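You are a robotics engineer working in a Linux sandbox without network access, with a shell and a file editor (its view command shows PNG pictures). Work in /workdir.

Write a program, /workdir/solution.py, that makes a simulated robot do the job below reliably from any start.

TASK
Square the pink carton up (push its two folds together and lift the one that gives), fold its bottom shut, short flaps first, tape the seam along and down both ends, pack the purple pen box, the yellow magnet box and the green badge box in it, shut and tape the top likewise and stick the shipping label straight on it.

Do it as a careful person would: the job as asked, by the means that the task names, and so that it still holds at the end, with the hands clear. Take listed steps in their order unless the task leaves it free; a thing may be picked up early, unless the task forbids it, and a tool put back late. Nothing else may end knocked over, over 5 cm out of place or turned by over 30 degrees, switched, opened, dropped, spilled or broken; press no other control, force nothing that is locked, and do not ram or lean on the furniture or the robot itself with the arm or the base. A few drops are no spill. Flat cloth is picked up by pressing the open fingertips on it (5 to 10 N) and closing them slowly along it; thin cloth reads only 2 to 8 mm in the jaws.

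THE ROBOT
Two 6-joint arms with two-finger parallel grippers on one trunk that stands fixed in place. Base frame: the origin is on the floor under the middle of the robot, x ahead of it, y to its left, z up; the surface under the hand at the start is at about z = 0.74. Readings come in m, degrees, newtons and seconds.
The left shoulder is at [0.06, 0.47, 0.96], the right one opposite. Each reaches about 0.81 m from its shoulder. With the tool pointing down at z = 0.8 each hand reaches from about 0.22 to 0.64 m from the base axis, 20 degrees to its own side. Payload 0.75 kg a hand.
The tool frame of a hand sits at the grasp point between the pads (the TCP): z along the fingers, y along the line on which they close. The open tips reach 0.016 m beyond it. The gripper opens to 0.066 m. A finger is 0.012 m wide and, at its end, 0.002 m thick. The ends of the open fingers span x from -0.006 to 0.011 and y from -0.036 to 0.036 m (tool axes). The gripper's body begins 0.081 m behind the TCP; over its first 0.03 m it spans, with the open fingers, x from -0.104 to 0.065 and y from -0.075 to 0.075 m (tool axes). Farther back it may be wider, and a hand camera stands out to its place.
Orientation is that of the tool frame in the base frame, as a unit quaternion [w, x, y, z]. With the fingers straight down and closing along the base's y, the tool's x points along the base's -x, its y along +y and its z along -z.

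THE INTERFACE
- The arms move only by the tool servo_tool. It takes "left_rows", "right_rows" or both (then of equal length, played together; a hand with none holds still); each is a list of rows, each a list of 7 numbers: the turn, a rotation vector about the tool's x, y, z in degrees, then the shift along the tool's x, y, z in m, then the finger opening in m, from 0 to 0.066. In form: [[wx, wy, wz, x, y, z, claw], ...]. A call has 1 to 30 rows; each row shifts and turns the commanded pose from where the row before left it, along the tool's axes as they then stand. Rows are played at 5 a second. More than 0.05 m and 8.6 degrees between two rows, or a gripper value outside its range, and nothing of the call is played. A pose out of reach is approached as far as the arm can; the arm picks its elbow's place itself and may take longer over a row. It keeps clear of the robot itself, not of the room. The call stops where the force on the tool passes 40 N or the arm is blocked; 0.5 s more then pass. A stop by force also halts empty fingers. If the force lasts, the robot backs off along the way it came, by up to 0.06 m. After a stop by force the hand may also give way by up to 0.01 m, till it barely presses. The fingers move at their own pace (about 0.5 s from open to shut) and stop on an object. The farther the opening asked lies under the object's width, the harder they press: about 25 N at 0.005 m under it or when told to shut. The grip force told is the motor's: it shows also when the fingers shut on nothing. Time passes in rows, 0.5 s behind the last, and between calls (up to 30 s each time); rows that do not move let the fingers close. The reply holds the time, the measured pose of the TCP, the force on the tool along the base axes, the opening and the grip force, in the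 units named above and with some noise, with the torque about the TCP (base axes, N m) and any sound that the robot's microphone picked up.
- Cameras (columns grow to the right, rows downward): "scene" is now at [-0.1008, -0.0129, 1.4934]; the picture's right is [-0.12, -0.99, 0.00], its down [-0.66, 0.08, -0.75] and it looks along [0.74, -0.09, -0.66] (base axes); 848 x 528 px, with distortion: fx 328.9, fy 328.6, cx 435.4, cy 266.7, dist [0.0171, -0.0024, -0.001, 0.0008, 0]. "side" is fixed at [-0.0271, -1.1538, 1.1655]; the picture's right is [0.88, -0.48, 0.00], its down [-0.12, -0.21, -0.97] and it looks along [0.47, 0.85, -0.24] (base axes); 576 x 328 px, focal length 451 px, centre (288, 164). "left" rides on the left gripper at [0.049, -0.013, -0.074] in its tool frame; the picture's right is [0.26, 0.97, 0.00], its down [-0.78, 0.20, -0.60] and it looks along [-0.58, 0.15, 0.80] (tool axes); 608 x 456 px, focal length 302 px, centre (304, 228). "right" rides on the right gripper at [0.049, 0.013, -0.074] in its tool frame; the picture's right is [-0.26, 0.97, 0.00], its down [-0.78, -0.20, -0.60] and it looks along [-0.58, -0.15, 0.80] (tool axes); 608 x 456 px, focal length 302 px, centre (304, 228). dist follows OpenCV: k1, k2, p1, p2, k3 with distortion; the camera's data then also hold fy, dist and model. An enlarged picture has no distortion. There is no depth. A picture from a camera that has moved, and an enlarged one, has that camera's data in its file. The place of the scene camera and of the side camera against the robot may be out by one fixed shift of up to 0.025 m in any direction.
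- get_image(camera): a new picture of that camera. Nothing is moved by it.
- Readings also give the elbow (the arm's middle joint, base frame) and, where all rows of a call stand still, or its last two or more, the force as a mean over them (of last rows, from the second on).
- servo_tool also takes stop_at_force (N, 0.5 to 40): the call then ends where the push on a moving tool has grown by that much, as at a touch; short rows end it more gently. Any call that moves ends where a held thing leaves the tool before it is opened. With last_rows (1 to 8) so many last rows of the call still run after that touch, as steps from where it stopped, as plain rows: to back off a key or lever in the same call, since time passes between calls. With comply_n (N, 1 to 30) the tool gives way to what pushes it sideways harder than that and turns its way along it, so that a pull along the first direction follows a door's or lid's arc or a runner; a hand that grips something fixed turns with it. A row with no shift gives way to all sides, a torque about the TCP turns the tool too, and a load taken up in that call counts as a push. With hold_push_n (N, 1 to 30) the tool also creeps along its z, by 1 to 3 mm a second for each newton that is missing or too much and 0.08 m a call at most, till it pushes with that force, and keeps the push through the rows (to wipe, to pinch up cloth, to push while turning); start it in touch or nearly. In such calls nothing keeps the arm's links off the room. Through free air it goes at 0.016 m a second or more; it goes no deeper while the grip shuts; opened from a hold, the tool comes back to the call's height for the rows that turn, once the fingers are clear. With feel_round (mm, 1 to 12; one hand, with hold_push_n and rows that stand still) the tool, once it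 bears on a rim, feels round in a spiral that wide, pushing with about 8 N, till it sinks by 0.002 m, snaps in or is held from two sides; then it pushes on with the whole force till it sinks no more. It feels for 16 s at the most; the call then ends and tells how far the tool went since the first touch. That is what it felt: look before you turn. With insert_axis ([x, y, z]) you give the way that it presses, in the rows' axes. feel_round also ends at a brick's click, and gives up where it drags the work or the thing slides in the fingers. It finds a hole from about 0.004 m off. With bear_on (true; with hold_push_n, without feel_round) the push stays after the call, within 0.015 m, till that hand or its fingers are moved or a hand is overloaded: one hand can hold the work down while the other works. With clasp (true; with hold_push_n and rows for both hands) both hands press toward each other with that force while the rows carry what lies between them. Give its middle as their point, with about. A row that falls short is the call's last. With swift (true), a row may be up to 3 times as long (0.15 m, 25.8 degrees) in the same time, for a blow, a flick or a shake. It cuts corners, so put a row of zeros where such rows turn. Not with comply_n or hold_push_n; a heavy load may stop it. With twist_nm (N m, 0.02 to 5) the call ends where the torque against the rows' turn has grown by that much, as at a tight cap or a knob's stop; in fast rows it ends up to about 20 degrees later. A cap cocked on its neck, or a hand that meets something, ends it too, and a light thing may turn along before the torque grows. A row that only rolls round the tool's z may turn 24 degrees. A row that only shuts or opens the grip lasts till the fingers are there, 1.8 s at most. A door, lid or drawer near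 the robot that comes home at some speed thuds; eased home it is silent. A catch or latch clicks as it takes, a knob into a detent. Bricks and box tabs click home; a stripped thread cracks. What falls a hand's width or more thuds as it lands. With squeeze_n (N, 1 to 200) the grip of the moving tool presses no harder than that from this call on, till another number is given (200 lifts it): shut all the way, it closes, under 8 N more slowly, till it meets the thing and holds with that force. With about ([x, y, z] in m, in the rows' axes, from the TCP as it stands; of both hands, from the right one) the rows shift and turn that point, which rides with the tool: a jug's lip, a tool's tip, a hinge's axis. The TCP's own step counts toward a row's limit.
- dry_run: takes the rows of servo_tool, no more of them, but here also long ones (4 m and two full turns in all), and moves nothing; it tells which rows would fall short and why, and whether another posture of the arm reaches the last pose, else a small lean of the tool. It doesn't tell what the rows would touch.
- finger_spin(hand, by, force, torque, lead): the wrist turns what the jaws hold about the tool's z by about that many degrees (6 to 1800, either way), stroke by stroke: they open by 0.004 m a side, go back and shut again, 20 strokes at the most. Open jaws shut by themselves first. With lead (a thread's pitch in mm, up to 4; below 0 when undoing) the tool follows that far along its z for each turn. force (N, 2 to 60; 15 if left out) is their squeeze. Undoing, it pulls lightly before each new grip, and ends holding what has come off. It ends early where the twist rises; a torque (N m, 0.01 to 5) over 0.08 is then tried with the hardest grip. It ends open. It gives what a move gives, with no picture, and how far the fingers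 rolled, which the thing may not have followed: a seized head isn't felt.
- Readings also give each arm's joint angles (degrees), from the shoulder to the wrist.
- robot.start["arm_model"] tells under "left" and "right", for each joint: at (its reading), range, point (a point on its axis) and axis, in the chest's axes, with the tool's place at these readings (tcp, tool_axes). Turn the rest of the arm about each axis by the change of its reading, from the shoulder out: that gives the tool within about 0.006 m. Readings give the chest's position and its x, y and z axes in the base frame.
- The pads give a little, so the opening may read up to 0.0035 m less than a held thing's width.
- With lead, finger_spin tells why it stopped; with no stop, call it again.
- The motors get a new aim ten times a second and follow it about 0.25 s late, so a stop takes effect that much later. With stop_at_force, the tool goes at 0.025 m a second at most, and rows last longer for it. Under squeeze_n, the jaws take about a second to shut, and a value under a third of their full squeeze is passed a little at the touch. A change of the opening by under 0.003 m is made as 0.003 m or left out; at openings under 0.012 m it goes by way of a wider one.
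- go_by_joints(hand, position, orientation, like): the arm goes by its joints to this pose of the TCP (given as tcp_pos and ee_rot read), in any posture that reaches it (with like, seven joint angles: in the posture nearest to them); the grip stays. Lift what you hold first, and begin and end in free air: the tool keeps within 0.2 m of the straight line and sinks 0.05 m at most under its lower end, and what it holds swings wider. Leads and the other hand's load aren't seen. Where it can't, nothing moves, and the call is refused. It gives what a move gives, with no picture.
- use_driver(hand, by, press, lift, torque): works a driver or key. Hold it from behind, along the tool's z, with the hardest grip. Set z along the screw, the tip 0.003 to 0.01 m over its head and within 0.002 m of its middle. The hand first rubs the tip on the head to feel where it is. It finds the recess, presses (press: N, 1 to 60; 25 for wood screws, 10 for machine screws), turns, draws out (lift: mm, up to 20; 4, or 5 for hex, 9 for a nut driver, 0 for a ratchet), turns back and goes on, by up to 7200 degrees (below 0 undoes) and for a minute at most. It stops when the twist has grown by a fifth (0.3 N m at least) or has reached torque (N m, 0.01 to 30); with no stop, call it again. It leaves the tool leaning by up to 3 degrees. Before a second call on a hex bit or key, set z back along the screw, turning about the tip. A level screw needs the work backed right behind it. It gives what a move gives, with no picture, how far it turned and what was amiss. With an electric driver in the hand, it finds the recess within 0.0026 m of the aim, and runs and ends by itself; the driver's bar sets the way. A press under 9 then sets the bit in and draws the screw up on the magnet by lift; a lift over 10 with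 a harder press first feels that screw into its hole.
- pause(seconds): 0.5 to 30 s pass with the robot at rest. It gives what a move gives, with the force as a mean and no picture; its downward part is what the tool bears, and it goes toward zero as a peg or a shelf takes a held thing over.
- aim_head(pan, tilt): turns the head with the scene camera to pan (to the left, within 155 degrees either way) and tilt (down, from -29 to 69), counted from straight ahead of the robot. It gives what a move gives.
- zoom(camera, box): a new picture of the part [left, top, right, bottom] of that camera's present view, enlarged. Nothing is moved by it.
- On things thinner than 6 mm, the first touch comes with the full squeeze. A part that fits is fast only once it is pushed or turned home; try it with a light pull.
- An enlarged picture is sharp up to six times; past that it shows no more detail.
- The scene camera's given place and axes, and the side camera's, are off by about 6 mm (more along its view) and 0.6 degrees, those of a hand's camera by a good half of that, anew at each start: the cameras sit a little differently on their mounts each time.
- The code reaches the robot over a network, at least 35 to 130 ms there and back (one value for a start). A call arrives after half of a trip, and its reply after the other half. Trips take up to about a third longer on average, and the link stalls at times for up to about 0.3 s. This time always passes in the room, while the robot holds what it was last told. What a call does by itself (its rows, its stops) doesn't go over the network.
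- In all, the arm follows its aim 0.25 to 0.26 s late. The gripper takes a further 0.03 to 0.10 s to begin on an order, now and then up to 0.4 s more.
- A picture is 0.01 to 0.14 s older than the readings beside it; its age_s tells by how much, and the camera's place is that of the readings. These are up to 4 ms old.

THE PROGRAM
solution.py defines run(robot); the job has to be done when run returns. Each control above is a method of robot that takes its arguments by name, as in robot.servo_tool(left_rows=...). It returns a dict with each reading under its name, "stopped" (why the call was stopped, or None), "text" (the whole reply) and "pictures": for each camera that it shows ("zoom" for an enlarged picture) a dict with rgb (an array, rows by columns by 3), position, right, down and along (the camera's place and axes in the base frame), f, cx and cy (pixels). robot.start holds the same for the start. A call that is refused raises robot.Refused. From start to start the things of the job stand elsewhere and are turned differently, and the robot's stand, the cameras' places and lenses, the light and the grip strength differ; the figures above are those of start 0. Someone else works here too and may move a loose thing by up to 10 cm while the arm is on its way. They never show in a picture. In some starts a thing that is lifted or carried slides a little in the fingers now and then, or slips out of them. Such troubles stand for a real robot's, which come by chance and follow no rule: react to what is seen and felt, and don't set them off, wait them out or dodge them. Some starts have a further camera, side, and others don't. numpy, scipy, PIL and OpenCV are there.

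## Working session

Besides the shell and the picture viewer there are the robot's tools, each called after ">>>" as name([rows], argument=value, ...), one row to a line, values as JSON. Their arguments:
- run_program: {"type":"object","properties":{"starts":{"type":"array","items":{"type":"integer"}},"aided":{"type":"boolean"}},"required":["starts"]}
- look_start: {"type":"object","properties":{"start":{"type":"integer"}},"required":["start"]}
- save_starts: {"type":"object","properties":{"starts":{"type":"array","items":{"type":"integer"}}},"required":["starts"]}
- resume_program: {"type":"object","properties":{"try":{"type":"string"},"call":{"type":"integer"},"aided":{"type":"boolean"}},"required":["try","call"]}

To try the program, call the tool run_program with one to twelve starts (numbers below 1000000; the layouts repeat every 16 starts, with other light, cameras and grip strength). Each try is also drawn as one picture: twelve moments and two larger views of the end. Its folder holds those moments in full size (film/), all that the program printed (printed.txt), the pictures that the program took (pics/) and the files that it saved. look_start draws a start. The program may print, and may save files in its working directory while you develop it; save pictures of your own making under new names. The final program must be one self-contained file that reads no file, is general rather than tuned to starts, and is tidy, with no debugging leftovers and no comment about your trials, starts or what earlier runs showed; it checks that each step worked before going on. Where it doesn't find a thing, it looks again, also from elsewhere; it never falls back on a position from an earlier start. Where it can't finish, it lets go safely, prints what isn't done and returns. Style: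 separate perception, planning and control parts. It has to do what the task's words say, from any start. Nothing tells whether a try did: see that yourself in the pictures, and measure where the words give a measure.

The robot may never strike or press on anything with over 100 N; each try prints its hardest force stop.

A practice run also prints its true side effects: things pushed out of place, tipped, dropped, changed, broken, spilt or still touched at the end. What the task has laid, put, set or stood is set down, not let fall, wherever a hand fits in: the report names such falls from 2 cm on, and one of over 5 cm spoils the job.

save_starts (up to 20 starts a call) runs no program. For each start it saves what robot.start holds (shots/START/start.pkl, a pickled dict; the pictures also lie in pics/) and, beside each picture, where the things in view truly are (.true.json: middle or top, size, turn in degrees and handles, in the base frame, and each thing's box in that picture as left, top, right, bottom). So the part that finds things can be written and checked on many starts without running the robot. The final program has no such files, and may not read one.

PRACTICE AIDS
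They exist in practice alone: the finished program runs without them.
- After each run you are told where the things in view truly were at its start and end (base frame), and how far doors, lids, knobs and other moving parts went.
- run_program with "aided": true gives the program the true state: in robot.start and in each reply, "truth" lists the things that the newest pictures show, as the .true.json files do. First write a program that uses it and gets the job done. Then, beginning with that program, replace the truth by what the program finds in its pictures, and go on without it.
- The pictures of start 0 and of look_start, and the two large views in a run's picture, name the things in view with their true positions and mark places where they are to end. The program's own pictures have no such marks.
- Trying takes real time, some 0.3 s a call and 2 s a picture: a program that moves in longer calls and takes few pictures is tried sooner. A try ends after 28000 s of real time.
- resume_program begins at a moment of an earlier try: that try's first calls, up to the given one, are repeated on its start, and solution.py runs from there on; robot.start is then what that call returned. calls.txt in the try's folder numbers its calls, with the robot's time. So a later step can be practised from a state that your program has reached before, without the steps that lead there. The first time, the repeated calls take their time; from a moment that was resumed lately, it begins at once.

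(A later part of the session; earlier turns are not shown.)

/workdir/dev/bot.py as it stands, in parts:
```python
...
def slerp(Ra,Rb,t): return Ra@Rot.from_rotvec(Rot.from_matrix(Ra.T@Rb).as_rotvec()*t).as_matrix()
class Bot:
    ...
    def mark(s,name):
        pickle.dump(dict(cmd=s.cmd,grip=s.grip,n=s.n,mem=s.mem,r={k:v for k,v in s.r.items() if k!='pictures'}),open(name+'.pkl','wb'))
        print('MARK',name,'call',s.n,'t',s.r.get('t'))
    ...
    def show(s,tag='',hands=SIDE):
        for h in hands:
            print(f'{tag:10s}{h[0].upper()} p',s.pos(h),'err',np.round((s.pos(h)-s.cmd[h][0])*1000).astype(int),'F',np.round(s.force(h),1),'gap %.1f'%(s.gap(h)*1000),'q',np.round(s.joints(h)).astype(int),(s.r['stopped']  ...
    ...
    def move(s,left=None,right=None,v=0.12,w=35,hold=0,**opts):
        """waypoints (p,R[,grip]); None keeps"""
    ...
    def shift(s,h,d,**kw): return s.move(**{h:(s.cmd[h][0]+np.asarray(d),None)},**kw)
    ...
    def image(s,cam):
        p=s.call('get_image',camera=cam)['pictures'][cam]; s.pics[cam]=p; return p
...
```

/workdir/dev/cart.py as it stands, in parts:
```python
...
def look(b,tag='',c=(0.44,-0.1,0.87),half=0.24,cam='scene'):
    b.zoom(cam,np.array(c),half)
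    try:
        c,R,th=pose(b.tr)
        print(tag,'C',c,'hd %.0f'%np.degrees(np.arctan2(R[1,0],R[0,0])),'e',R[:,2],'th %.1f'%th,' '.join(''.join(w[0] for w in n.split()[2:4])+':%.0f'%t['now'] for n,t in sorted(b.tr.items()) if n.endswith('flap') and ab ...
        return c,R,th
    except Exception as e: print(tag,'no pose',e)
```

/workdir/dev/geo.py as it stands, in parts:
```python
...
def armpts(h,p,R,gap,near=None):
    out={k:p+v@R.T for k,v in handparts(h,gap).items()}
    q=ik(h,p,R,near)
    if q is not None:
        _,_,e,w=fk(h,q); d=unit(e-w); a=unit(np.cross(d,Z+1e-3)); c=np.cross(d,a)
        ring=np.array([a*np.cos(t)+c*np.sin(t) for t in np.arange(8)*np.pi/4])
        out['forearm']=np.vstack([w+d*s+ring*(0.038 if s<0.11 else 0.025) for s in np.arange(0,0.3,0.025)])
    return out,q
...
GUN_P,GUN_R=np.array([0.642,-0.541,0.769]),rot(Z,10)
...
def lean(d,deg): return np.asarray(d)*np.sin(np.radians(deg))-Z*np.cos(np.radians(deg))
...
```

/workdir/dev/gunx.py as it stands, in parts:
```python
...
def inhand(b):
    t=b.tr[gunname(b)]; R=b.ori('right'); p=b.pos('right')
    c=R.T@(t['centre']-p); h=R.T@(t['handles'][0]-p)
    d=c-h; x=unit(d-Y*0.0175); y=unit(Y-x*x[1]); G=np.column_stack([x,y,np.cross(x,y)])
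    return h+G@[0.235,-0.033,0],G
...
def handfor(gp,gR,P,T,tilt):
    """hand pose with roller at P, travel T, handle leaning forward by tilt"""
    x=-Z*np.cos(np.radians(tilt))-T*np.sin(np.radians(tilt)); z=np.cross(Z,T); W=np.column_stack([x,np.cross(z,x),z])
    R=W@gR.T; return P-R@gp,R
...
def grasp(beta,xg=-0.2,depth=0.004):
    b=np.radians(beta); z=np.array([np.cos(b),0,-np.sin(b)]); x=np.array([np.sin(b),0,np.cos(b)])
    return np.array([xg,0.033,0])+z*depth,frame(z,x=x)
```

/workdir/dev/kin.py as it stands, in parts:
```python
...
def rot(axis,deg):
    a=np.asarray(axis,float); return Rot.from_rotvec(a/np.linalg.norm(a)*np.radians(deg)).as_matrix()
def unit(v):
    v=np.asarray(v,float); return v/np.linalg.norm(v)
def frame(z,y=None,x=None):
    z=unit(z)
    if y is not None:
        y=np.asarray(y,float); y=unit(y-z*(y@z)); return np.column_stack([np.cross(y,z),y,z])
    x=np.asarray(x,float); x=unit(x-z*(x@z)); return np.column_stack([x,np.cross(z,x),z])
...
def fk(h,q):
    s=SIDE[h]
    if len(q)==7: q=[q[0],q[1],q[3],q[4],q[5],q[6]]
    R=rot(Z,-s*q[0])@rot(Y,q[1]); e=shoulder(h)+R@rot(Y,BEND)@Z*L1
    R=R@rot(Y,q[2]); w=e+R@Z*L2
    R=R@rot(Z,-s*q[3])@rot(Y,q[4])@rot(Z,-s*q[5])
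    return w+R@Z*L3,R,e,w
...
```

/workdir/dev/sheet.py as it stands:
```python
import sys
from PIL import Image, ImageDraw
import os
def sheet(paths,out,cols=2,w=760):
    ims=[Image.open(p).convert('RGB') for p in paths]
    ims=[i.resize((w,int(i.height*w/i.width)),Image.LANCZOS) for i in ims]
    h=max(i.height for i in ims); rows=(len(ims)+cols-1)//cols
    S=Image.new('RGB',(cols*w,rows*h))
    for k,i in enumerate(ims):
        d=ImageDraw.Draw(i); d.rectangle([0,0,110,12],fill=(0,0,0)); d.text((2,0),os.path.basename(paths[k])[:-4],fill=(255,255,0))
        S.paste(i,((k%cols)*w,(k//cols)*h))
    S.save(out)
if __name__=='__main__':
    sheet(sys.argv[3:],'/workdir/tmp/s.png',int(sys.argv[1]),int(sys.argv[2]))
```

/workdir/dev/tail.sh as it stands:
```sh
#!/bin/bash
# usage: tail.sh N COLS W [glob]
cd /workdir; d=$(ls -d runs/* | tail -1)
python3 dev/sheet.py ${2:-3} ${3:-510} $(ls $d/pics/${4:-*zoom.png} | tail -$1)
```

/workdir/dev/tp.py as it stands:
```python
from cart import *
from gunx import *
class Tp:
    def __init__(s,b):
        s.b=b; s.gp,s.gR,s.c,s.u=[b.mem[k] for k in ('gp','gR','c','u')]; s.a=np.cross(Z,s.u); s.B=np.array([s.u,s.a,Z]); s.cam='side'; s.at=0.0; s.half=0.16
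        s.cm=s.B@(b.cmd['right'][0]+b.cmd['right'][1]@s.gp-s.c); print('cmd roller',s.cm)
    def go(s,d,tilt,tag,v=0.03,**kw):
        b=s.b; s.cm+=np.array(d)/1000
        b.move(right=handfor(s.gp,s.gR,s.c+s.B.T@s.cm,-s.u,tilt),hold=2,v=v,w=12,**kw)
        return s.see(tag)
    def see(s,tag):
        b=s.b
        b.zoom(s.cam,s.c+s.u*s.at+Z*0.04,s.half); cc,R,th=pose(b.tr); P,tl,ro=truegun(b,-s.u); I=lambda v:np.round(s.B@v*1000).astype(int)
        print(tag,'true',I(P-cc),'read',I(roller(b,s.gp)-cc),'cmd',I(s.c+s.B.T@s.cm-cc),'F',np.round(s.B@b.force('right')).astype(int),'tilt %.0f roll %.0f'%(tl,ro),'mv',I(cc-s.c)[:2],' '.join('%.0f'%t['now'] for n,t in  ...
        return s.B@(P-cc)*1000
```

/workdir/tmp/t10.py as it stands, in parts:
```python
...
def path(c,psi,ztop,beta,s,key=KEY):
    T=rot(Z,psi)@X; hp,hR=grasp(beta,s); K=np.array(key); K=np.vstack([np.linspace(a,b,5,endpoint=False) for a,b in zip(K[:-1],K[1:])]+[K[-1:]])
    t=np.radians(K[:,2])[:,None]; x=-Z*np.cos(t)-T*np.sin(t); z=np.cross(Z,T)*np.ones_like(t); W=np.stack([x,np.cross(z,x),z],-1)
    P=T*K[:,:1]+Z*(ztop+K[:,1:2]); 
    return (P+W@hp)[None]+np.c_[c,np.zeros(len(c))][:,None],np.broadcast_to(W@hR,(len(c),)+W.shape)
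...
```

View /workdir/tmp/s.png

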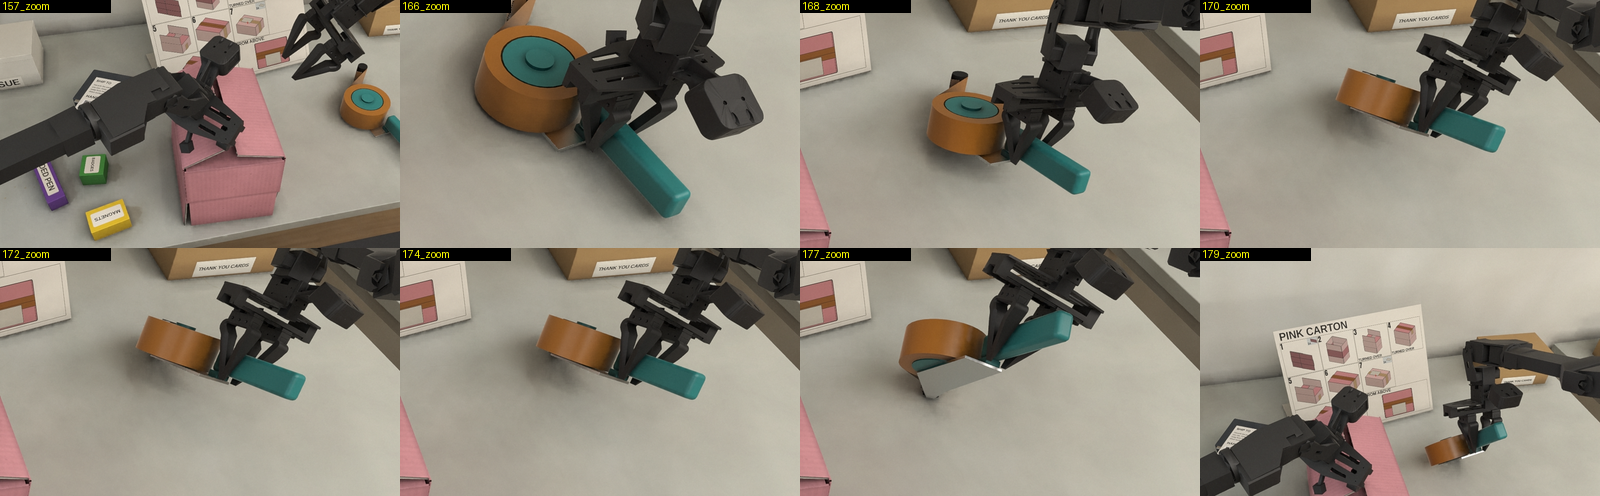

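```bash
cd /workdir; head -12 runs/045_start11/printed.txt; cat > tmp/t12.py <<'EOF'
import sys; sys.path.insert(0,'/workdir/dev')
from gunx import *
P,G=GUN_P,GUN_R; hp,hR=grasp(92); k=np.array([0,0,-0.026]); K=P+G@k
def held(roll,pitch,yaw,d=(0,0,0)):
    W=rot(Z,yaw)@G@rot(Y,pitch)@rot(X,roll); return K+np.array(d)+W@(hp-k),W@hR,W
for dx in (0,-0.05):
 for yaw in (0,-15,-30,-45):
  print('dx',dx,'yaw',yaw)
  for pitch in (10,20,30):
    row=[]
    for roll in (10,30,50,70,90):
        p,R,W=held(roll,pitch,yaw,(dx,0,0.01)); q=ik('right',p,R,[0,30,90,-130,-80,0])
        pts,_=armpts('right',p,R,0.022); lo=min(v[:,2].min() for n,v in pts.items() if n not in('tip',))
        row.append('None' if q is None else '%4.0f %4.0f %3.0f z%.2f lo%3.0f'%(q[3],q[4],q[5],W[2,2],(lo-0.74)*1000))
    print('  ',pitch,' | '.join(row))
EOF
python3 tmp/t12.py
```

```text
start C [ 0.429 -0.103  0.876] hd -3 e [0. 0. 1.] th 87.7 bb:56 fb:54 lb:90 rb:90
straddle  L p [ 0.365 -0.102  0.967] err [ 2 -7 35] F [-3.2 -0.5 24.1] gap 66.1 q [ 64  41  52 -10  55  21] 
straddle C [ 0.429 -0.125  0.876] hd -1 e [-0.001 -0.004  1.   ] th 87.9 bb:64 bt:-5 fb:75 ft:9 lb:89 rb:89
flip      R p [ 0.435 -0.54   0.908] err [-4  3 -7] F [-1.8  0.1 -0.2] gap 59.5 q [ -14   14  101 -173  -71  -27] 
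touch     R p [ 0.438 -0.543  0.761] err [0 0 0] F [-1.1  1.   5.2] gap 49.3 q [ -14   32  107 -171  -48  -30] stopped in row 10 (right hand): the force on the tool changed by as much as was asked; the
grip      R p [ 0.436 -0.542  0.762] err [-2  1 -7] F [-0.1  0.2 -0.7] gap 21.7 q [ -14   32  107 -171  -49  -30] 
MARK gripped call 132 t 249.4
r15       R p [ 0.451 -0.546  0.819] err [ 0  2 -2] F [-3.2  1.2 -2.9] gap 21.7 q [ -15   34   90 -172  -76  -27] 
   beta 89 [ 0.18  -0.106 -0.003] [0.736, 0.889]
   PLAN WARN right 6 [ 0.471 -0.56   0.869] [ -21.582   44.595   69.293 -159.44  -103.161  -27.159] [ -22.444   46.765   65.531 -157.089 -107.681  -26.045]
   NOTE ['right hand out of reach, approached as far as the arm can: row 7 (row 7: joint 5 at its end (1 is at the shoulder); short by 0.008 m and 4.0 degrees)']
r40       R p [ 0.47  -0.557  0.859] err [ -1   3 -10] F [-3.9  1.5 -3. ] gap 21.7 q [ -21   46   68 -159 -104  -27] 
dx 0 yaw 0
   10 -175  -68 -25 z0.97 lo 71 | -161  -83 -37 z0.85 lo 71 | -149  -98 -42 z0.63 lo 69 | -138 -114 -43 z0.34 lo 35 | -123 -127 -38 z0.00 lo  1
   20 -178  -86 -20 z0.93 lo101 | -164  -98 -27 z0.81 lo101 | -150 -110 -29 z0.60 lo 98 | -136 -120 -27 z0.32 lo 65 | -119 -128 -23 z0.00 lo 32
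   30  179 -105 -17 z0.85 lo128 | -165 -116 -18 z0.75 lo128 | -148 -124 -15 z0.56 lo124 | -130 -128  -9 z0.30 lo 93 | -114 -130  -6 z0.00 lo 63
dx 0 yaw -15
   10 -170  -65  -8 z0.97 lo 71 | -152  -72 -25 z0.85 lo 71 | -139  -83 -37 z0.63 lo 69 | -128  -96 -44 z0.34 lo 35 | -117 -109 -48 z0.00 lo  1
   20 -171  -84  -4 z0.93 lo101 | -155  -88 -14 z0.81 lo101 | -141  -95 -23 z0.60 lo 98 | -127 -102 -29 z0.32 lo 65 | -115 -111 -33 z0.00 lo 32
   30 -171 -103  -1 z0.85 lo128 | -155 -105  -5 z0.75 lo128 | -140 -107  -8 z0.56 lo124 | -125 -109 -13 z0.30 lo 93 | -112 -113 -17 z0.00 lo 63
dx 0 yaw -30
   10 -165  -62   9 z0.97 lo 71 | -144  -62 -13 z0.85 lo 71 | -126  -69 -32 z0.63 lo 69 | -113  -81 -47 z0.34 lo 35 | -104  -96 -57 z0.00 lo  1
   20 -164  -81  12 z0.93 lo101 | -147  -78  -2 z0.81 lo101 | -130  -80 -17 z0.60 lo 98 | -115  -87 -31 z0.32 lo 65 | -102  -98 -42 z0.00 lo 32
   30 -163 -100  15 z0.85 lo128 | -147  -94   7 z0.75 lo128 | -131  -92  -3 z0.56 lo124 | -115  -93 -14 z0.30 lo 93 | -101  -99 -26 z0.00 lo 63
dx 0 yaw -45
   10 -162  -59  27 z0.97 lo 71 | -137  -51   1 z0.85 lo 71 | -110  -55 -29 z0.63 lo 69 |  -92  -70 -52 z0.34 lo 35 |  -83  -89 -66 z0.00 lo  1
   20 -159  -77  27 z0.93 lo101 | -140  -67  10 z0.81 lo101 | -118  -65 -12 z0.60 lo 98 |  -98  -73 -34 z0.32 lo 65 |  -83  -88 -51 z0.00 lo 32
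   30 -155  -95  30 z0.85 lo128 | -140  -83  18 z0.75 lo128 | -121  -77   2 z0.56 lo124 | -101  -78 -17 z0.30 lo 93 |  -84  -88 -35 z0.00 lo 63
dx -0.05 yaw 0
   10 -175  -63 -27 z0.97 lo 71 | -162  -77 -41 z0.85 lo 71 | -152  -93 -48 z0.63 lo 69 | -142 -109 -50 z0.34 lo 35 | -132 -123 -49 z0.00 lo  1
   20 -179  -80 -21 z0.93 lo101 | -165  -92 -31 z0.81 lo101 | -153 -104 -35 z0.60 lo 98 | -141 -115 -36 z0.32 lo 65 | -128 -125 -35 z0.00 lo 32
   30  179  -97 -18 z0.85 lo128 | -167 -107 -22 z0.75 lo128 | -153 -116 -23 z0.56 lo124 | -138 -122 -21 z0.30 lo 93 | -124 -127 -19 z0.00 lo 63
dx -0.05 yaw -15
   10 -169  -59 -10 z0.97 lo 71 | -152  -68 -29 z0.85 lo 71 | -140  -80 -42 z0.63 lo 69 | -131  -94 -51 z0.34 lo 35 | -123 -108 -56 z0.00 lo  1
   20 -171  -78  -6 z0.93 lo101 | -156  -83 -19 z0.81 lo101 | -143  -91 -28 z0.60 lo 98 | -131 -100 -36 z0.32 lo 65 | -120 -110 -41 z0.00 lo 32
   30 -172  -96  -3 z0.85 lo128 | -157  -99  -9 z0.75 lo128 | -143 -102 -15 z0.56 lo124 | -130 -107 -20 z0.30 lo 93 | -117 -112 -26 z0.00 lo 63
dx -0.05 yaw -30
   10 -164  -56   7 z0.97 lo 71 | -143  -58 -18 z0.85 lo 71 | -126  -67 -39 z0.63 lo 69 | -115  -81 -54 z0.34 lo 35 | -108  -96 -64 z0.00 lo  1
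   20 -164  -75   9 z0.93 lo101 | -147  -73  -7 z0.81 lo101 | -131  -78 -23 z0.60 lo 98 | -117  -86 -37 z0.32 lo 65 | -107  -98 -49 z0.00 lo 32
   30 -163  -92  12 z0.85 lo128 | -148  -89   2 z0.75 lo128 | -133  -89  -9 z0.56 lo124 | -118  -92 -21 z0.30 lo 93 | -105  -99 -33 z0.00 lo 63
dx -0.05 yaw -45
   10 -161  -53  25 z0.97 lo 71 | -134  -47  -5 z0.85 lo 71 | -107  -54 -37 z0.63 lo 69 |  -93  -71 -59 z0.34 lo 35 |  -87  -90 -74 z0.00 lo  1
   20 -158  -71  25 z0.93 lo101 | -139  -63   5 z0.81 lo101 | -117  -64 -19 z0.60 lo 98 |  -99  -74 -41 z0.32 lo 65 |  -87  -90 -58 z0.00 lo 32
   30 -156  -88  26 z0.85 lo128 | -140  -78  13 z0.75 lo128 | -121  -75  -4 z0.56 lo124 | -103  -79 -24 z0.30 lo 93 |  -87  -90 -41 z0.00 lo 63
```

```bash
cd /workdir; python3 - <<'EOF'
s=open('solution.py').read()
s=s.replace("lean(rot(Z,-45)@u,30)","lean(rot(Z,-25)@u,40)").replace("tip=c-u*0.06+Z*0.054","tip=c-u*0.06+Z*0.054+a*0.004")
s=s.replace("def held(roll,pitch,up):","def held(roll,pitch,yaw,up):").replace("W=G@rot(Y,pitch)","W=rot(Z,yaw)@G@rot(Y,pitch)")
s=s.replace("for roll,pitch,up in ((15,12,0.004),(40,22,0.008),(65,28,0.012),(88,30,0.016),(90,40,0.10)):","for roll,pitch,yaw,up in ((18,10,-10,0.004),(40,16,-25,0.008),(70,24,-40,0.012),(88,30,-48,0.016),(90,35,-52,0.08)):").replace("held(roll,pitch,up),w","held(roll,pitch,yaw,up),w")
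s=s.replace("b.move(right=handfor(gp,gR,c+u*0.12-a*0.15+Z*0.12,-u,20),hold=2)","b.move(right=[handfor(gp,gR,np.array([0.56,-0.40,0.95]),rot(Z,145)@X,30),handfor(gp,gR,c+u*0.15-a*0.15+Z*0.08,-u,8)],hold=2)")
open('solution.py','w').write(s)
EOF
cat > tmp/t13.py <<'EOF'
from t12 import *
hp,hR=grasp(92); gR=hR.T; gp=-gR@hp
c=np.array([.429,-.103,.876]); u=rot(Z,-3)@X; a=np.cross(Z,u)
W=[held(88,30,-48,(0,0,.028))[:2],held(90,35,-52,(0,0,.09))[:2],handfor(gp,gR,np.array([0.56,-0.40,0.95]),rot(Z,145)@X,30),handfor(gp,gR,c+u*0.15-a*0.15+Z*0.08,-u,8)]
for A,B in zip(W[:-1],W[1:]):
    for t in np.linspace(0,1,5): print(ik('right',A[0]+(B[0]-A[0])*t,slerp(A[1],B[1],t),[0,30,90,-100,-80,0]))
EOF
cd tmp; python3 t13.py | tail -15
```

```text
[-24.997  35.901 116.192 -81.241 -84.565 -32.391]
[-24.613  32.915 117.029 -79.761 -83.874 -29.201]
[-24.209  29.958 117.684 -78.324 -83.002 -25.893]
[-23.783  27.044 118.151 -76.944 -81.94  -22.479]
[-23.335  24.185 118.422 -75.64  -80.684 -18.971]
[-23.335  24.185 118.422 -75.64  -80.684 -18.971]
[-19.931  16.936 119.42  -75.435 -77.898  -6.842]
[-16.357  10.478 118.968 -75.589 -74.813   5.915]
[-12.628   5.022 117.133 -76.158 -71.493  19.053]
[ -8.765   0.715 114.002 -77.187 -68.009  32.38 ]
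[ -8.765   0.715 114.002 -77.187 -68.009  32.38 ]
[ -6.138   7.01  104.13  -81.852 -71.585  42.869]
[ -3.548  14.101  93.013 -85.22  -75.972  53.261]
[ -0.987  22.156  80.161 -87.177 -80.881  63.949]
[  1.554  31.672  64.46  -87.568 -85.964  75.703]
```

>>> resume_program(try="034_start11", call=118, aided=true)

```text
start 11: the program ran to its end; ended at 265 s after 27 calls; force stops 0; side effects: order carton back bottom is still touched; order carton front bottom is still touched; order gun is still touched; picture: runs/046_start11/film.png
truly, at the start (base frame, m): pink carton middle [0.461, -0.084, 0.742], turned -97.0 degrees; purple pen box middle [0.489, 0.245, 0.755], turned -160.0 degrees; pink carton inside top [0.417, -0.079, 0.828], turned -97.0 degrees; yellow magnet box middle [0.353, 0.112, 0.756], turned 101.0 degrees; green badge box middle [0.497, 0.152, 0.758], turned 174.0 degrees; shipping label middle [0.648, 0.115, 0.815], turned -118.0 degrees; pink carton front bottom flap middle [0.368, -0.073, 0.742], turned to 0.0 degrees (shut 90.0, open 0.0); pink carton left bottom flap middle [0.376, -0.038, 0.749], turned to 0.0 degrees (shut 90.0, open 0.0); pink carton back bottom flap middle [0.347, -0.241, 0.752], turned to 0.0 degrees (shut 90.0, open 0.0); pink carton left wall middle [0.466, -0.05, 0.749], turned to 2.0 degrees (shut 90.0, open 0.0); pink carton back wall middle [0.44, -0.253, 0.752], turned to 178.0 degrees (shut 90.0, open 0.0); pink carton left top flap middle [0.555, -0.061, 0.749], turned to 0.0 degrees (shut 90.0, open 0.0); pink carton front top flap middle [0.554, -0.096, 0.742], turned to 0.0 degrees (shut 90.0, open 0.0); pink carton back top flap middle [0.533, -0.265, 0.752], turned to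 0.0 degrees (shut 90.0, open 0.0)
truly, at the end (base frame, m): pink carton middle [0.421, -0.193, 0.876], turned -3.0 degrees; purple pen box middle [0.489, 0.245, 0.755], turned -160.0 degrees; pink carton inside top [0.425, -0.106, 0.921], turned -3.0 degrees; yellow magnet box middle [0.352, 0.118, 0.756], turned 103.0 degrees; green badge box middle [0.481, 0.143, 0.758], turned 173.0 degrees; shipping label middle [0.648, 0.115, 0.815], turned -118.0 degrees; pink carton left bottom flap middle [0.35, -0.104, 0.923], turned to 90.0 degrees (shut 90.0, open 0.0); teal tape gun middle [0.509, -0.468, 0.94], turned -66.0 degrees; pink carton back bottom flap middle [0.434, -0.063, 0.934], turned to 81.4 degrees (shut 90.0, open 0.0); pink carton front bottom flap middle [0.423, -0.15, 0.932], turned to 84.0 degrees (shut 90.0, open 0.0); pink carton left wall middle [0.307, -0.1, 0.876], turned to 87.7 degrees (shut 90.0, open 0.0); pink carton back wall middle [0.436, -0.02, 0.876], turned to 92.3 degrees (shut 90.0, open 0.0); pink carton right bottom flap middle [0.507, -0.109, 0.923], turned to 89.9 degrees (shut 90.0, open 0.0); pink carton left top flap middle [0.308, -0.1, 0.787], turned to 1.2 degrees (shut 90.0, open 0.0); pink carton back top flap middle [0.436, -0.019, 0.783], turned to -0.6 degrees (shut 90.0, open 0.0); pink carton front top flap middle [0.421, -0.191, 0.783], turned to 2.6 degrees (shut 90.0, open 0.0)
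truly, parts that move: pink carton front bottom flap turns from 90 (shut) to 0 (open) degrees: 0 at the start, 0 to 90.3 on the way, 84 at the end; pink carton left bottom flap turns from 90 (shut) to 0 (open) degrees: 0 at the start, 0 to 90 on the way, 90 at the end; pink carton back bottom flap turns from 90 (shut) to 0 (open) degrees: 0 at the start, 0 to 88.1 on the way, 81.4 at the end; pink carton left wall turns from 90 (shut) to 0 (open) degrees: 2 at the start, 2 to 87.7 on the way, 87.7 at the end; pink carton back wall turns from 90 (shut) to 0 (open) degrees: 178 at the start, 92.3 to 178 on the way, 92.3 at the end; pink carton left top flap turns from 90 (shut) to 0 (open) degrees: 0 at the start, 0 to 1.2 on the way, 1.2 at the end; pink carton front top flap turns from 90 (shut) to 0 (open) degrees: 0 at the start, 0 to 2.6 on the way, 2.6 at the end; pink carton back top flap turns from 90 (shut) to 0 (open) degrees: 0 at the start, -0.6 to 1.2 on the way, -0.6 at the end
start C [ 0.429 -0.103  0.876] hd -3 e [0. 0. 1.] th 87.7 bb:56 fb:54 lb:90 rb:90
straddle  L p [ 0.361 -0.096  0.946] err [ 1 -5 15] F [-0.8 -0.6 13.4] gap 65.5 q [ 70  40  60 -34  50  57] 
straddle C [ 0.429 -0.105  0.876] hd -3 e [ 0. -0.  1.] th 87.7 bb:88 fb:90 lb:90 rb:90
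flip      R p [ 0.435 -0.54   0.908] err [-4  3 -7] F [-2.   0.7  0. ] gap 59.5 q [ -14   14  102 -173  -70  -27] 
touch     R p [ 0.439 -0.543  0.761] err [0 0 0] F [-2.   0.2  4.3] gap 49.3 q [ -14   32  107 -172  -48  -30] stopped in row 10 (right hand): the force on the tool changed by as much as was asked; the
grip      R p [ 0.436 -0.542  0.762] err [-3  1 -7] F [-0.1  0.3 -0.6] gap 21.7 q [ -14   32  107 -172  -49  -30] 
MARK gripped call 132 t 249.6
r18       R p [ 0.448 -0.518  0.815] err [-3 -1 -2] F [-3.   0.6 -2.6] gap 21.7 q [ -14   32   96 -165  -71  -21] 
   beta 89 [ 0.18  -0.107 -0.004] [0.736, 0.885]
r40       R p [ 0.47  -0.485  0.848] err [ 1 -2 -3] F [-1.3  0.5 -2.5] gap 21.7 q [ -20   34   94 -141  -78  -16] 
   beta 88 [ 0.18  -0.107  0.002] [0.732, 0.946]
r70       R p [ 0.497 -0.466  0.881] err [ 5 -1 -2] F [ 0.9 -0.3 -1.9] gap 21.7 q [ -25   35  105 -106  -80  -22] 
   beta 86 [ 0.179 -0.104  0.009] [0.73, 0.999]
r88       R p [ 0.508 -0.466  0.897] err [ 2 -5 -3] F [ 0.5 -0.4 -3.5] gap 21.7 q [-26  36 115 -82 -84 -30] 
   beta 86 [ 0.177 -0.1    0.009] [0.734, 1.015]
r90       R p [ 0.522 -0.466  0.961] err [  3  -5 -15] F [ 2.6 -1.7 -6.1] gap 21.7 q [-24  26 117 -77 -80 -17] 
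   beta 86 [ 0.178 -0.1    0.01 ] [0.785, 1.082]
   PLAN WARN right 6 [ 0.516 -0.435  1.022] [  -5.491   28.411  131.82   -22.678 -102.754  -34.921] [  -0.911   29.601  131.587  -12.834 -106.702  -34.732]
   NOTE ['right hand out of reach, approached as far as the arm can: row 8 (row 8: joint 5 at its end (1 is at the shoulder); short by 0.007 m and 6.0 degrees)']
up        R p [ 0.5   -0.431  0.975] err [ -83 -167 -185] F [ 1.1  0.1 -7.5] gap 21.7 q [  -2   29  139  -17 -100  -43] 
up C [ 0.429 -0.106  0.876] hd -3 e [-0.001 -0.     1.   ] th 87.7 bb:81 fb:84 ft:3 lb:90 rb:90
   beta 100 [ 0.168 -0.091 -0.036]
MARK near call 145 t 265.1
```

```bash
cd /workdir; dev/tail.sh 8 4 400
```

```text
(no output)
```

View /workdir/tmp/s.png

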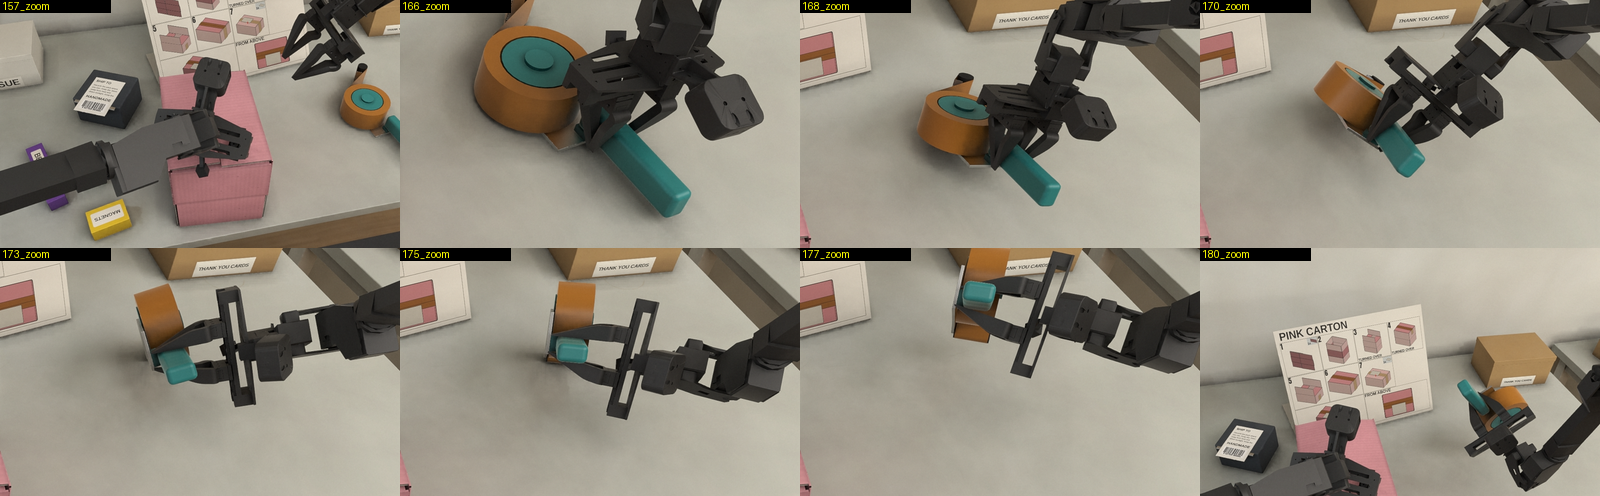

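```bash
cd /workdir; sed -i 's/x=unit(d-Y\*0.0175); y=unit(Y-x\*x\[1\])/x=unit(d+Y*0.0175); y=unit(-Y+x*x[1])/' dev/gunx.py
cat > solution.py <<'EOF'
import sys; sys.path.insert(0,'/workdir/dev')
from tp import *
def run(robot):
    b=Bot(robot,'/workdir/runs/046_start11/gripped.pkl')
    b.image('scene'); b.image('side'); c,Rc,th=look(b,'start')
    u=unit(Rc[:,0]*[1,1,0]); a=np.cross(Z,u)
    b.shift('left',-Z*0.035,hold=2); b.show('straddle',['left'])
    P,G=GUN_P,GUN_R; hp,hR=grasp(92); H=P+G@hp
    k=np.array([0,0,-0.026]); K=P+G@k
    def held(roll,pitch,yaw,up):
        W=rot(Z,yaw)@G@rot(Y,pitch)@rot(X,roll); kk=np.array([0,0,-0.026]); return K+Z*(up+0.012*np.sin(np.radians(roll)))+W@(hp-kk),W@hR
    b.move(right=[held(*x) for x in ((18,10,-10,0.004),(40,16,-25,0.008),(70,24,-40,0.012),(88,30,-48,0.016),(90,35,-52,0.08))],w=25,v=0.1)
    gR=hR.T; gp=-gR@hp
    b.move(right=[handfor(gp,gR,np.array([0.56,-0.40,0.95]),rot(Z,145)@X,30),handfor(gp,gR,c+u*0.165-a*0.1+Z*0.05,-u,4)],hold=2); b.show('up',['right']); look(b,'up',c=(0.5,-0.25,1.05))
    gp,gR=inhand(b); print('   beta %.0f'%np.degrees(np.arccos(gR[2,0])),gp)
    b.mem.update(gp=gp,gR=gR,c=c,u=u)
    b.move(right=handfor(gp,gR,c+u*0.16+Z*0.04,-u,4),hold=2); b.show('near',['right'])
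    b.mark('near')
    t=Tp(b); go=t.go; t.at=0.1; t.half=0.12
    p=t.see('near')
    p=go([136-p[0],-p[1],20-p[2]],2,'touch')
    p=go([-20,-p[1],0],0,'press')
    p=go([-20,-p[1]/2,0],0,'press')
    p=go([-10,-p[1]/2,0],0,'press')
    b.mark('pressed')
    p=go([0,-p[1]/2,15],0,'up')
    p=go([0,-p[1]/2,15],3,'up')
    p=go([5,-p[1]/2,15],6,'up')
    p=go([5,-p[1]/2,15],10,'up')
    b.mark('up')
EOF
```

```text
(no output)
```

>>> resume_program(try="046_start11", call=132, aided=true)

```text
start 11: the program ran to its end; ended at 277 s after 25 calls; force stops 0; side effects: order carton back bottom is still touched; order carton front bottom is still touched; order gun is still touched; picture: runs/047_start11/film.png
truly, at the start (base frame, m): pink carton middle [0.461, -0.084, 0.742], turned -97.0 degrees; purple pen box middle [0.489, 0.245, 0.755], turned -160.0 degrees; pink carton inside top [0.417, -0.079, 0.828], turned -97.0 degrees; yellow magnet box middle [0.353, 0.112, 0.756], turned 101.0 degrees; green badge box middle [0.497, 0.152, 0.758], turned 174.0 degrees; shipping label middle [0.648, 0.115, 0.815], turned -118.0 degrees; pink carton front bottom flap middle [0.368, -0.073, 0.742], turned to 0.0 degrees (shut 90.0, open 0.0); pink carton left bottom flap middle [0.376, -0.038, 0.749], turned to 0.0 degrees (shut 90.0, open 0.0); pink carton back bottom flap middle [0.347, -0.241, 0.752], turned to 0.0 degrees (shut 90.0, open 0.0); pink carton left wall middle [0.466, -0.05, 0.749], turned to 2.0 degrees (shut 90.0, open 0.0); pink carton back wall middle [0.44, -0.253, 0.752], turned to 178.0 degrees (shut 90.0, open 0.0); pink carton left top flap middle [0.555, -0.061, 0.749], turned to 0.0 degrees (shut 90.0,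 open 0.0); pink carton front top flap middle [0.554, -0.096, 0.742], turned to 0.0 degrees (shut 90.0, open 0.0); pink carton back top flap middle [0.533, -0.265, 0.752], turned to 0.0 degrees (shut 90.0, open 0.0)
truly, at the end (base frame, m): pink carton middle [0.422, -0.202, 0.876], turned -3.0 degrees; purple pen box middle [0.489, 0.245, 0.755], turned -160.0 degrees; pink carton inside top [0.426, -0.115, 0.921], turned -3.0 degrees; yellow magnet box middle [0.352, 0.118, 0.756], turned 103.0 degrees; green badge box middle [0.481, 0.143, 0.758], turned 173.0 degrees; shipping label middle [0.648, 0.115, 0.815], turned -118.0 degrees; pink carton left bottom flap middle [0.351, -0.113, 0.923], turned to 90.0 degrees (shut 90.0, open 0.0); pink carton back bottom flap middle [0.435, -0.072, 0.927], turned to 90.3 degrees (shut 90.0, open 0.0); pink carton front bottom flap middle [0.424, -0.159, 0.927], turned to 90.3 degrees (shut 90.0, open 0.0); teal tape gun middle [0.566, -0.109, 1.087], turned 22.0 degrees; pink carton left wall middle [0.308, -0.109, 0.876], turned to 87.7 degrees (shut 90.0, open 0.0); pink carton back wall middle [0.437, -0.029, 0.876], turned to 92.3 degrees (shut 90.0, open 0.0); pink carton right bottom flap middle [0.508, -0.118, 0.923], turned to 90.0 degrees (shut 90.0, open 0.0); pink carton left top flap middle [0.309, -0.109, 0.786], turned to 1.2 degrees (shut 90.0, open 0.0); pink carton back top flap middle [0.438, -0.026, 0.783], turned to -3.1 degrees (shut 90.0, open 0.0); pink carton right wall middle [0.551, -0.121, 0.876], turned to 87.7 degrees (shut 90.0, open 0.0)
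truly, parts that move: pink carton front bottom flap turns from 90 (shut) to 0 (open) degrees: 0 at the start, 0 to 90.3 on the way, 90.3 at the end; pink carton left bottom flap turns from 90 (shut) to 0 (open) degrees: 0 at the start, 0 to 90 on the way, 90 at the end; pink carton back bottom flap turns from 90 (shut) to 0 (open) degrees: 0 at the start, 0 to 90.3 on the way, 90.3 at the end; pink carton left wall turns from 90 (shut) to 0 (open) degrees: 2 at the start, 2 to 87.7 on the way, 87.7 at the end; pink carton back wall turns from 90 (shut) to 0 (open) degrees: 178 at the start, 92.3 to 178 on the way, 92.3 at the end; pink carton left top flap turns from 90 (shut) to 0 (open) degrees: 0 at the start, 0 to 1.2 on the way, 1.2 at the end; pink carton front top flap turns from 90 (shut) to 0 (open) degrees: 0 at the start, 0 to 7.2 on the way, 7.2 at the end; pink carton back top flap turns from 90 (shut) to 0 (open) degrees: 0 at the start, -3.1 to 1.2 on the way, -3.1 at the end
start C [ 0.429 -0.106  0.876] hd -3 e [-0.001 -0.     1.   ] th 87.7 bb:85 fb:87 ft:2 lb:90 rb:90
straddle  L p [ 0.362 -0.105  0.944] err [ 1 -8 31] F [-2.7  1.9 12.5] gap 65.8 q [ 70  40  62 -37  46  60] 
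up        R p [ 0.615 -0.213  1.11 ] err [  7  -2 -18] F [-5.7 -0.4 -4.6] gap 21.7 q [  6  44  52 -89 -81  83] 
up C [ 0.43  -0.115  0.876] hd -3 e [-0.002 -0.003  1.   ] th 87.7 bb:90 bt:-3 fb:90 ft:7 lb:90 rb:90
   beta 88 [0.2   0.035 0.005]
near      R p [ 0.607 -0.111  1.101] err [  5  -1 -18] F [-5.9 -1.6 -5. ] gap 21.7 q [ 17  47  44 -94 -71  87] 
MARK near call 140 t 263.5
cmd roller [0.16 0.   0.04]
near true [155   6  24] read [156   3  23] cmd [159   9  40] F [-6 -2 -5] tilt 2 roll 1 mv [ 1 -9] 90 90 7
touch true [136   0   5] read [137  -3   4] cmd [140   4  36] F [ 7  2 -4] tilt -1 roll 2 mv [ 1 -9] 90 90 7
press true [135  -5   5] read [131 -11   6] cmd [120   4  36] F [10  2 -4] tilt -0 roll 1 mv [ 1 -9] 90 90 7
   NOTE ['heard: rip']
press true [137  -8   4] read [119 -16   8] cmd [100   6  36] F [10  1 -4] tilt 5 roll -0 mv [ 1 -9] 90 90 7
press true [136  -7   4] read [111 -15   9] cmd [90 11 36] F [10  1 -4] tilt 7 roll -0 mv [ 1 -9] 90 90 7
MARK pressed call 149 t 270.0
   NOTE ['heard: rip']
up true [138  -1  13] read [109 -10  18] cmd [90 14 51] F [ 4 -1 -7] tilt 7 roll -0 mv [ 1 -9] 90 90 7
up true [135   2  33] read [109  -6  36] cmd [90 15 66] F [ 8  1 -5] tilt 9 roll -0 mv [ 1 -9] 90 90 7
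up true [136   9  51] read [109  -1  54] cmd [95 14 81] F [ 7  2 -4] tilt 12 roll -1 mv [ 1 -9] 90 90 7
up true [103  20  65] read [103   4  69] cmd [100   9  96] F [ 5  2 -4] tilt 7 roll -3 mv [ 1 -9] 90 90 7
MARK up call 157 t 276.8
```

```bash
cd /workdir; dev/tail.sh 8 4 400
```

```text
(no output)
```

View /workdir/tmp/s.png

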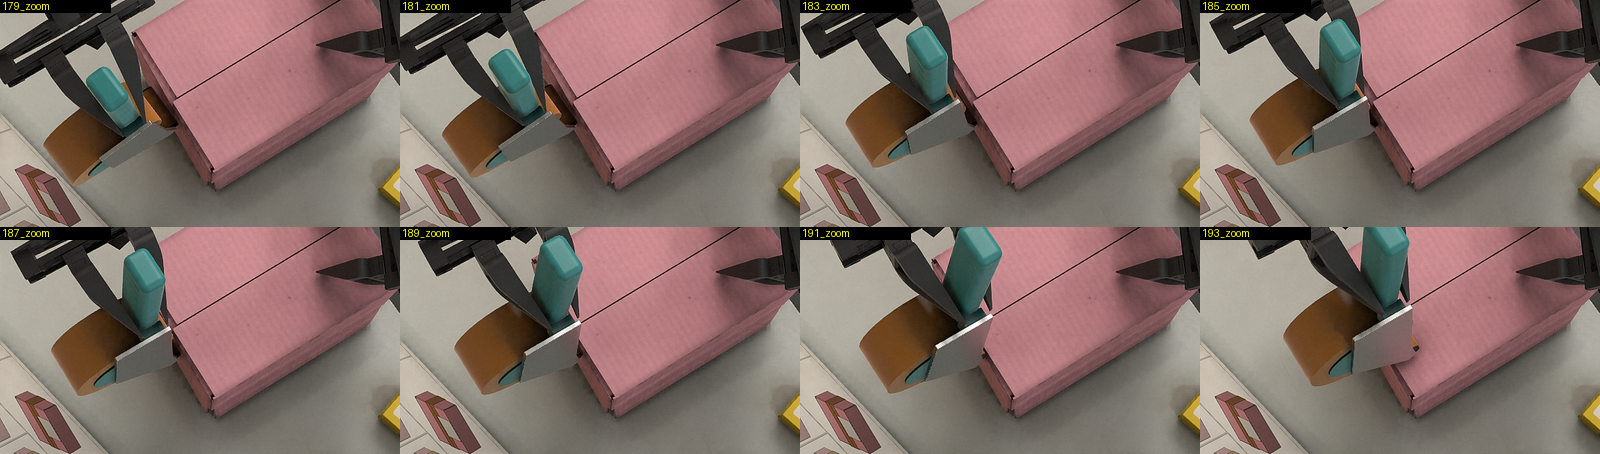

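```bash
cd /workdir; cat > tmp/t14.py <<'EOF'
import sys,json,glob; sys.path.insert(0,'/workdir/dev')
from bot import *
def jac(h,q):
    p,R,_,_=fk(h,q); J=[]
    for j in range(6):
        d=np.array(q,float); d[j]+=0.01; p1,R1,_,_=fk(h,d); J.append(np.r_[p1-p,Rot.from_matrix(R1@R.T).as_rotvec()]/np.radians(0.01))
    return np.array(J).T
if __name__=='__main__':
  for f in sys.argv[1:]:
    for l in open(f):
        h,qc,q,F,M=json.loads(l); e=np.array(q)-qc; t=jac(h,q).T@np.r_[F,M]
        print(h[0],'e',np.round(e,1),'tau',np.round(t,2))
EOF
python3 tmp/t14.py runs/047_start11/joints.log
cat > solution.py <<'EOF'
import sys; sys.path.insert(0,'/workdir/dev')
from tp import *
def run(robot):
    b=Bot(robot,'/workdir/runs/047_start11/up.pkl'); b.image('scene')
    t=Tp(b); go=t.go; t.at=0.05; t.half=0.14; c,u=t.c,t.u
    p=go([0,-15,-35],15,'down')
    p=go([-35,-p[1],-5],18,'top')
    p=go([-35,-p[1],0],22,'top')
    pL,RL=b.cmd['left']
    b.move(left=[(pL+Z*0.07,RL),(pL+Z*0.09+Y*0.2,RL)])
    p=go([-50,-p[1],-3],30,'top')
    p=go([-50,-p[1],-3],40,'top')
    R=frame(lean(rot(Z,-65)@X,40),y=rot(Z,25)@X)
    P=c+u*0.04+Z*0.068-Y*0.009
    b.move(left=[(P+Z*0.08+Y*0.1,R,0.0),(P+Z*0.04,R),(P-Z*0.04,R)],hold=2); b.show('hold',['left'])
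    t.cam='scene'; t.at=-0.12; t.half=0.1
    p=go([-55,-p[1],-3],50,'top')
    b.mark('end')
    p=go([-30,-p[1],15],58,'off')
    p=go([0,-p[1],-15],62,'down')
    p=go([35,-p[1],0],64,'wall')
    p=go([15,-p[1],-10],64,'wall')
    p=go([0,-p[1],-20],64,'wall')
    p=go([0,-p[1],-15],64,'wall')
    b.mark('wall')
EOF
```

```text
l e [ 0.3 -2.8  1.  -2.5 -3.3  2. ] tau [ 0.93 -8.01 -4.49 -0.78 -0.64  0.03]
r e [-0.4  2.5 -1.8 -1.1  0.6  1.8] tau [-0.51  2.73  0.86 -0.17  1.24  0.28]
r e [-0.4  2.1 -1.2 -1.4 -0.1  1.6] tau [ 1.23  1.91  1.76 -1.01 -1.01  0.09]
r e [-0.2  2.1 -1.6 -1.7 -0.4  2.5] tau [ 1.3   2.35  2.03 -0.86 -1.21  0.11]
r e [-0.1  3.9 -2.3 -2.  -0.3  2.4] tau [-1.55  3.68  1.28 -0.58  1.47  0.11]
r e [-1.1  3.8 -2.4 -2.3 -0.   1. ] tau [-2.54  3.26  0.39 -0.71  2.03 -0.55]
r e [-2.1  3.6 -2.4 -2.3 -0.   0.7] tau [-2.76  2.84  0.01 -0.7   2.03 -0.73]
r e [-2.6  3.4 -2.3 -2.4  0.   0.7] tau [-3.23  2.94 -0.09 -0.72  2.19 -0.84]
r e [-2.3  3.6 -1.6 -2.1  0.   0.4] tau [-2.03  3.77  1.47 -1.35  1.11 -0.77]
r e [-2.1  4.2 -2.6 -2.2 -0.2  1.3] tau [-2.45  3.38  0.56 -0.79  1.79 -0.62]
r e [-1.6  3.6 -1.9 -1.5 -0.2  1.1] tau [-2.02  3.39  0.87 -0.7   1.5  -0.3 ]
r e [-0.5  3.8 -2.2 -1.5 -0.3  2.5] tau [-1.03  3.46  1.36 -0.5   1.11  0.17]
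```

>>> resume_program(try="047_start11", call=157, aided=true)

```text
start 11: the program ran to its end; ended at 315 s after 28 calls; force stops 0; side effects: order gun is still touched; picture: runs/048_start11/film.png
truly, at the start (base frame, m): pink carton middle [0.461, -0.084, 0.742], turned -97.0 degrees; purple pen box middle [0.489, 0.245, 0.755], turned -160.0 degrees; pink carton inside top [0.417, -0.079, 0.828], turned -97.0 degrees; yellow magnet box middle [0.353, 0.112, 0.756], turned 101.0 degrees; green badge box middle [0.497, 0.152, 0.758], turned 174.0 degrees; shipping label middle [0.648, 0.115, 0.815], turned -118.0 degrees; pink carton front bottom flap middle [0.368, -0.073, 0.742], turned to 0.0 degrees (shut 90.0, open 0.0); pink carton left bottom flap middle [0.376, -0.038, 0.749], turned to 0.0 degrees (shut 90.0, open 0.0); pink carton back bottom flap middle [0.347, -0.241, 0.752], turned to 0.0 degrees (shut 90.0, open 0.0); pink carton left wall middle [0.466, -0.05, 0.749], turned to 2.0 degrees (shut 90.0, open 0.0); pink carton back wall middle [0.44, -0.253, 0.752], turned to 178.0 degrees (shut 90.0, open 0.0); pink carton left top flap middle [0.555, -0.061, 0.749], turned to 0.0 degrees (shut 90.0, open 0.0); pink carton front top flap middle [0.554, -0.096, 0.742], turned to 0.0 degrees (shut 90.0, open 0.0); pink carton back top flap middle [0.533, -0.265, 0.752], turned to 0.0 degrees (shut 90.0, open 0.0)
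truly, at the end (base frame, m): pink carton middle [0.443, -0.197, 0.876], turned -2.0 degrees; purple pen box middle [0.489, 0.245, 0.755], turned -160.0 degrees; pink carton inside top [0.445, -0.11, 0.921], turned -2.0 degrees; yellow magnet box middle [0.352, 0.118, 0.756], turned 103.0 degrees; green badge box middle [0.481, 0.143, 0.758], turned 173.0 degrees; shipping label middle [0.648, 0.115, 0.815], turned -118.0 degrees; pink carton back bottom flap middle [0.453, -0.066, 0.927], turned to 90.2 degrees (shut 90.0, open 0.0); pink carton front bottom flap middle [0.444, -0.153, 0.927], turned to 90.3 degrees (shut 90.0, open 0.0); pink carton right bottom flap middle [0.527, -0.111, 0.923], turned to 90.1 degrees (shut 90.0, open 0.0); teal tape gun middle [0.215, -0.141, 0.97], turned 19.0 degrees; pink carton left bottom flap middle [0.37, -0.109, 0.923], turned to 90.1 degrees (shut 90.0, open 0.0); pink carton back wall middle [0.454, -0.023, 0.876], turned to 92.3 degrees (shut 90.0, open 0.0); pink carton right wall middle [0.57, -0.113, 0.876], turned to 87.7 degrees (shut 90.0, open 0.0); pink carton left wall middle [0.327, -0.106, 0.876], turned to 87.7 degrees (shut 90.0, open 0.0); pink carton back top flap middle [0.454, -0.024, 0.783], turned to 1.3 degrees (shut 90.0, open 0.0); pink carton right top flap middle [0.57, -0.114, 0.787], turned to 0.1 degrees (shut 90.0, open 0.0)
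truly, parts that move: pink carton front bottom flap turns from 90 (shut) to 0 (open) degrees: 0 at the start, 0 to 90.3 on the way, 90.3 at the end; pink carton left bottom flap turns from 90 (shut) to 0 (open) degrees: 0 at the start, 0 to 90.1 on the way, 90.1 at the end; pink carton back bottom flap turns from 90 (shut) to 0 (open) degrees: 0 at the start, 0 to 90.3 on the way, 90.2 at the end; pink carton left wall turns from 90 (shut) to 0 (open) degrees: 2 at the start, 2 to 87.7 on the way, 87.7 at the end; pink carton back wall turns from 90 (shut) to 0 (open) degrees: 178 at the start, 92.3 to 178 on the way, 92.3 at the end; pink carton left top flap turns from 90 (shut) to 0 (open) degrees: 0 at the start, 0 to 1.2 on the way, 1.2 at the end; pink carton front top flap turns from 90 (shut) to 0 (open) degrees: 0 at the start, 0 to 7.2 on the way, 2.1 at the end; pink carton back top flap turns from 90 (shut) to 0 (open) degrees: 0 at the start, -3.3 to 2.8 on the way, 1.3 at the end
cmd roller [ 0.101 -0.     0.096]
down true [101  16  65] read [103   1  70] cmd [100  -5  61] F [2 1 9] tilt 15 roll -5 mv [  1 -10] 90 90
   NOTE ['heard: rip']
top true [85  9 66] read [ 80 -21  69] cmd [ 65 -22  56] F [3 1 9] tilt 22 roll -9 mv [  1 -10] 90 90
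   NOTE ['heard: rip, rip']
top true [56  4 65] read [ 47 -37  66] cmd [ 30 -30  56] F [3 0 7] tilt 27 roll -11 mv [  1 -10] 90 90
top true [ 1  5 66] read [ -6 -46  64] cmd [-21 -44  53] F [3 1 6] tilt 36 roll -12 mv [2 0] 90 90
   NOTE ['heard: snap, rip, rip']
top true [-51   0  65] read [-57 -51  63] cmd [-71 -49  50] F [2 1 4] tilt 46 roll -9 mv [2 0] 90 90
   PLAN WARN left 11 [ 0.469 -0.117  0.984] [ 51.801  54.473  24.054   9.52   62.553 -14.606] None
   NOTE ['left hand out of reach, approached as far as the arm can: row 12 (row 12: the arm is stretched; short by 0.004 m and 0.0 degrees)']
hold      L p [ 0.474 -0.106  0.992] err [ 5 10 88] F [-1.   5.5  1.8] gap 0.0 q [ 52  60  14  10  65 -14] 
   NOTE ['heard: rip, rip']
top true [-105   -5   66] read [-113  -51   57] cmd [-125  -47   47] F [2 1 3] tilt 58 roll -5 mv [ 2 -3] 90 90
MARK end call 173 t 302.6
off true [-165   11   42] read [-150  -50   53] cmd [-155  -43   62] F [ 2  3 -5] tilt 54 roll -7 mv [ 2 -2] 90 90
down true [-165    0   31] read [-150  -62   42] cmd [-155  -54   47] F [ 1 -1 -2] tilt 59 roll -6 mv [ 2 -2] 90 90
wall true [-138   -3   24] read [-125  -64   36] cmd [-125  -53   47] F [-2 -1 -3] tilt 61 roll -6 mv [ 6 -3] 90 90
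wall true [-141    2    7] read [-124  -61   23] cmd [-121  -50   37] F [-2 -2 -3] tilt 59 roll -6 mv [18 -3] 90 90
wall true [-138    7   -1] read [-122  -56   12] cmd [-124  -51   17] F [ 0  0 -2] tilt 61 roll -6 mv [20 -3] 90 90
wall true [-141    0  -19] read [-123  -63   -2] cmd [-124  -58    2] F [ 0  1 -2] tilt 60 roll -6 mv [20 -3] 90 90
MARK wall call 185 t 315.0
```

```bash
cd /workdir; dev/tail.sh 12 4 400
```

```text
(no output)
```

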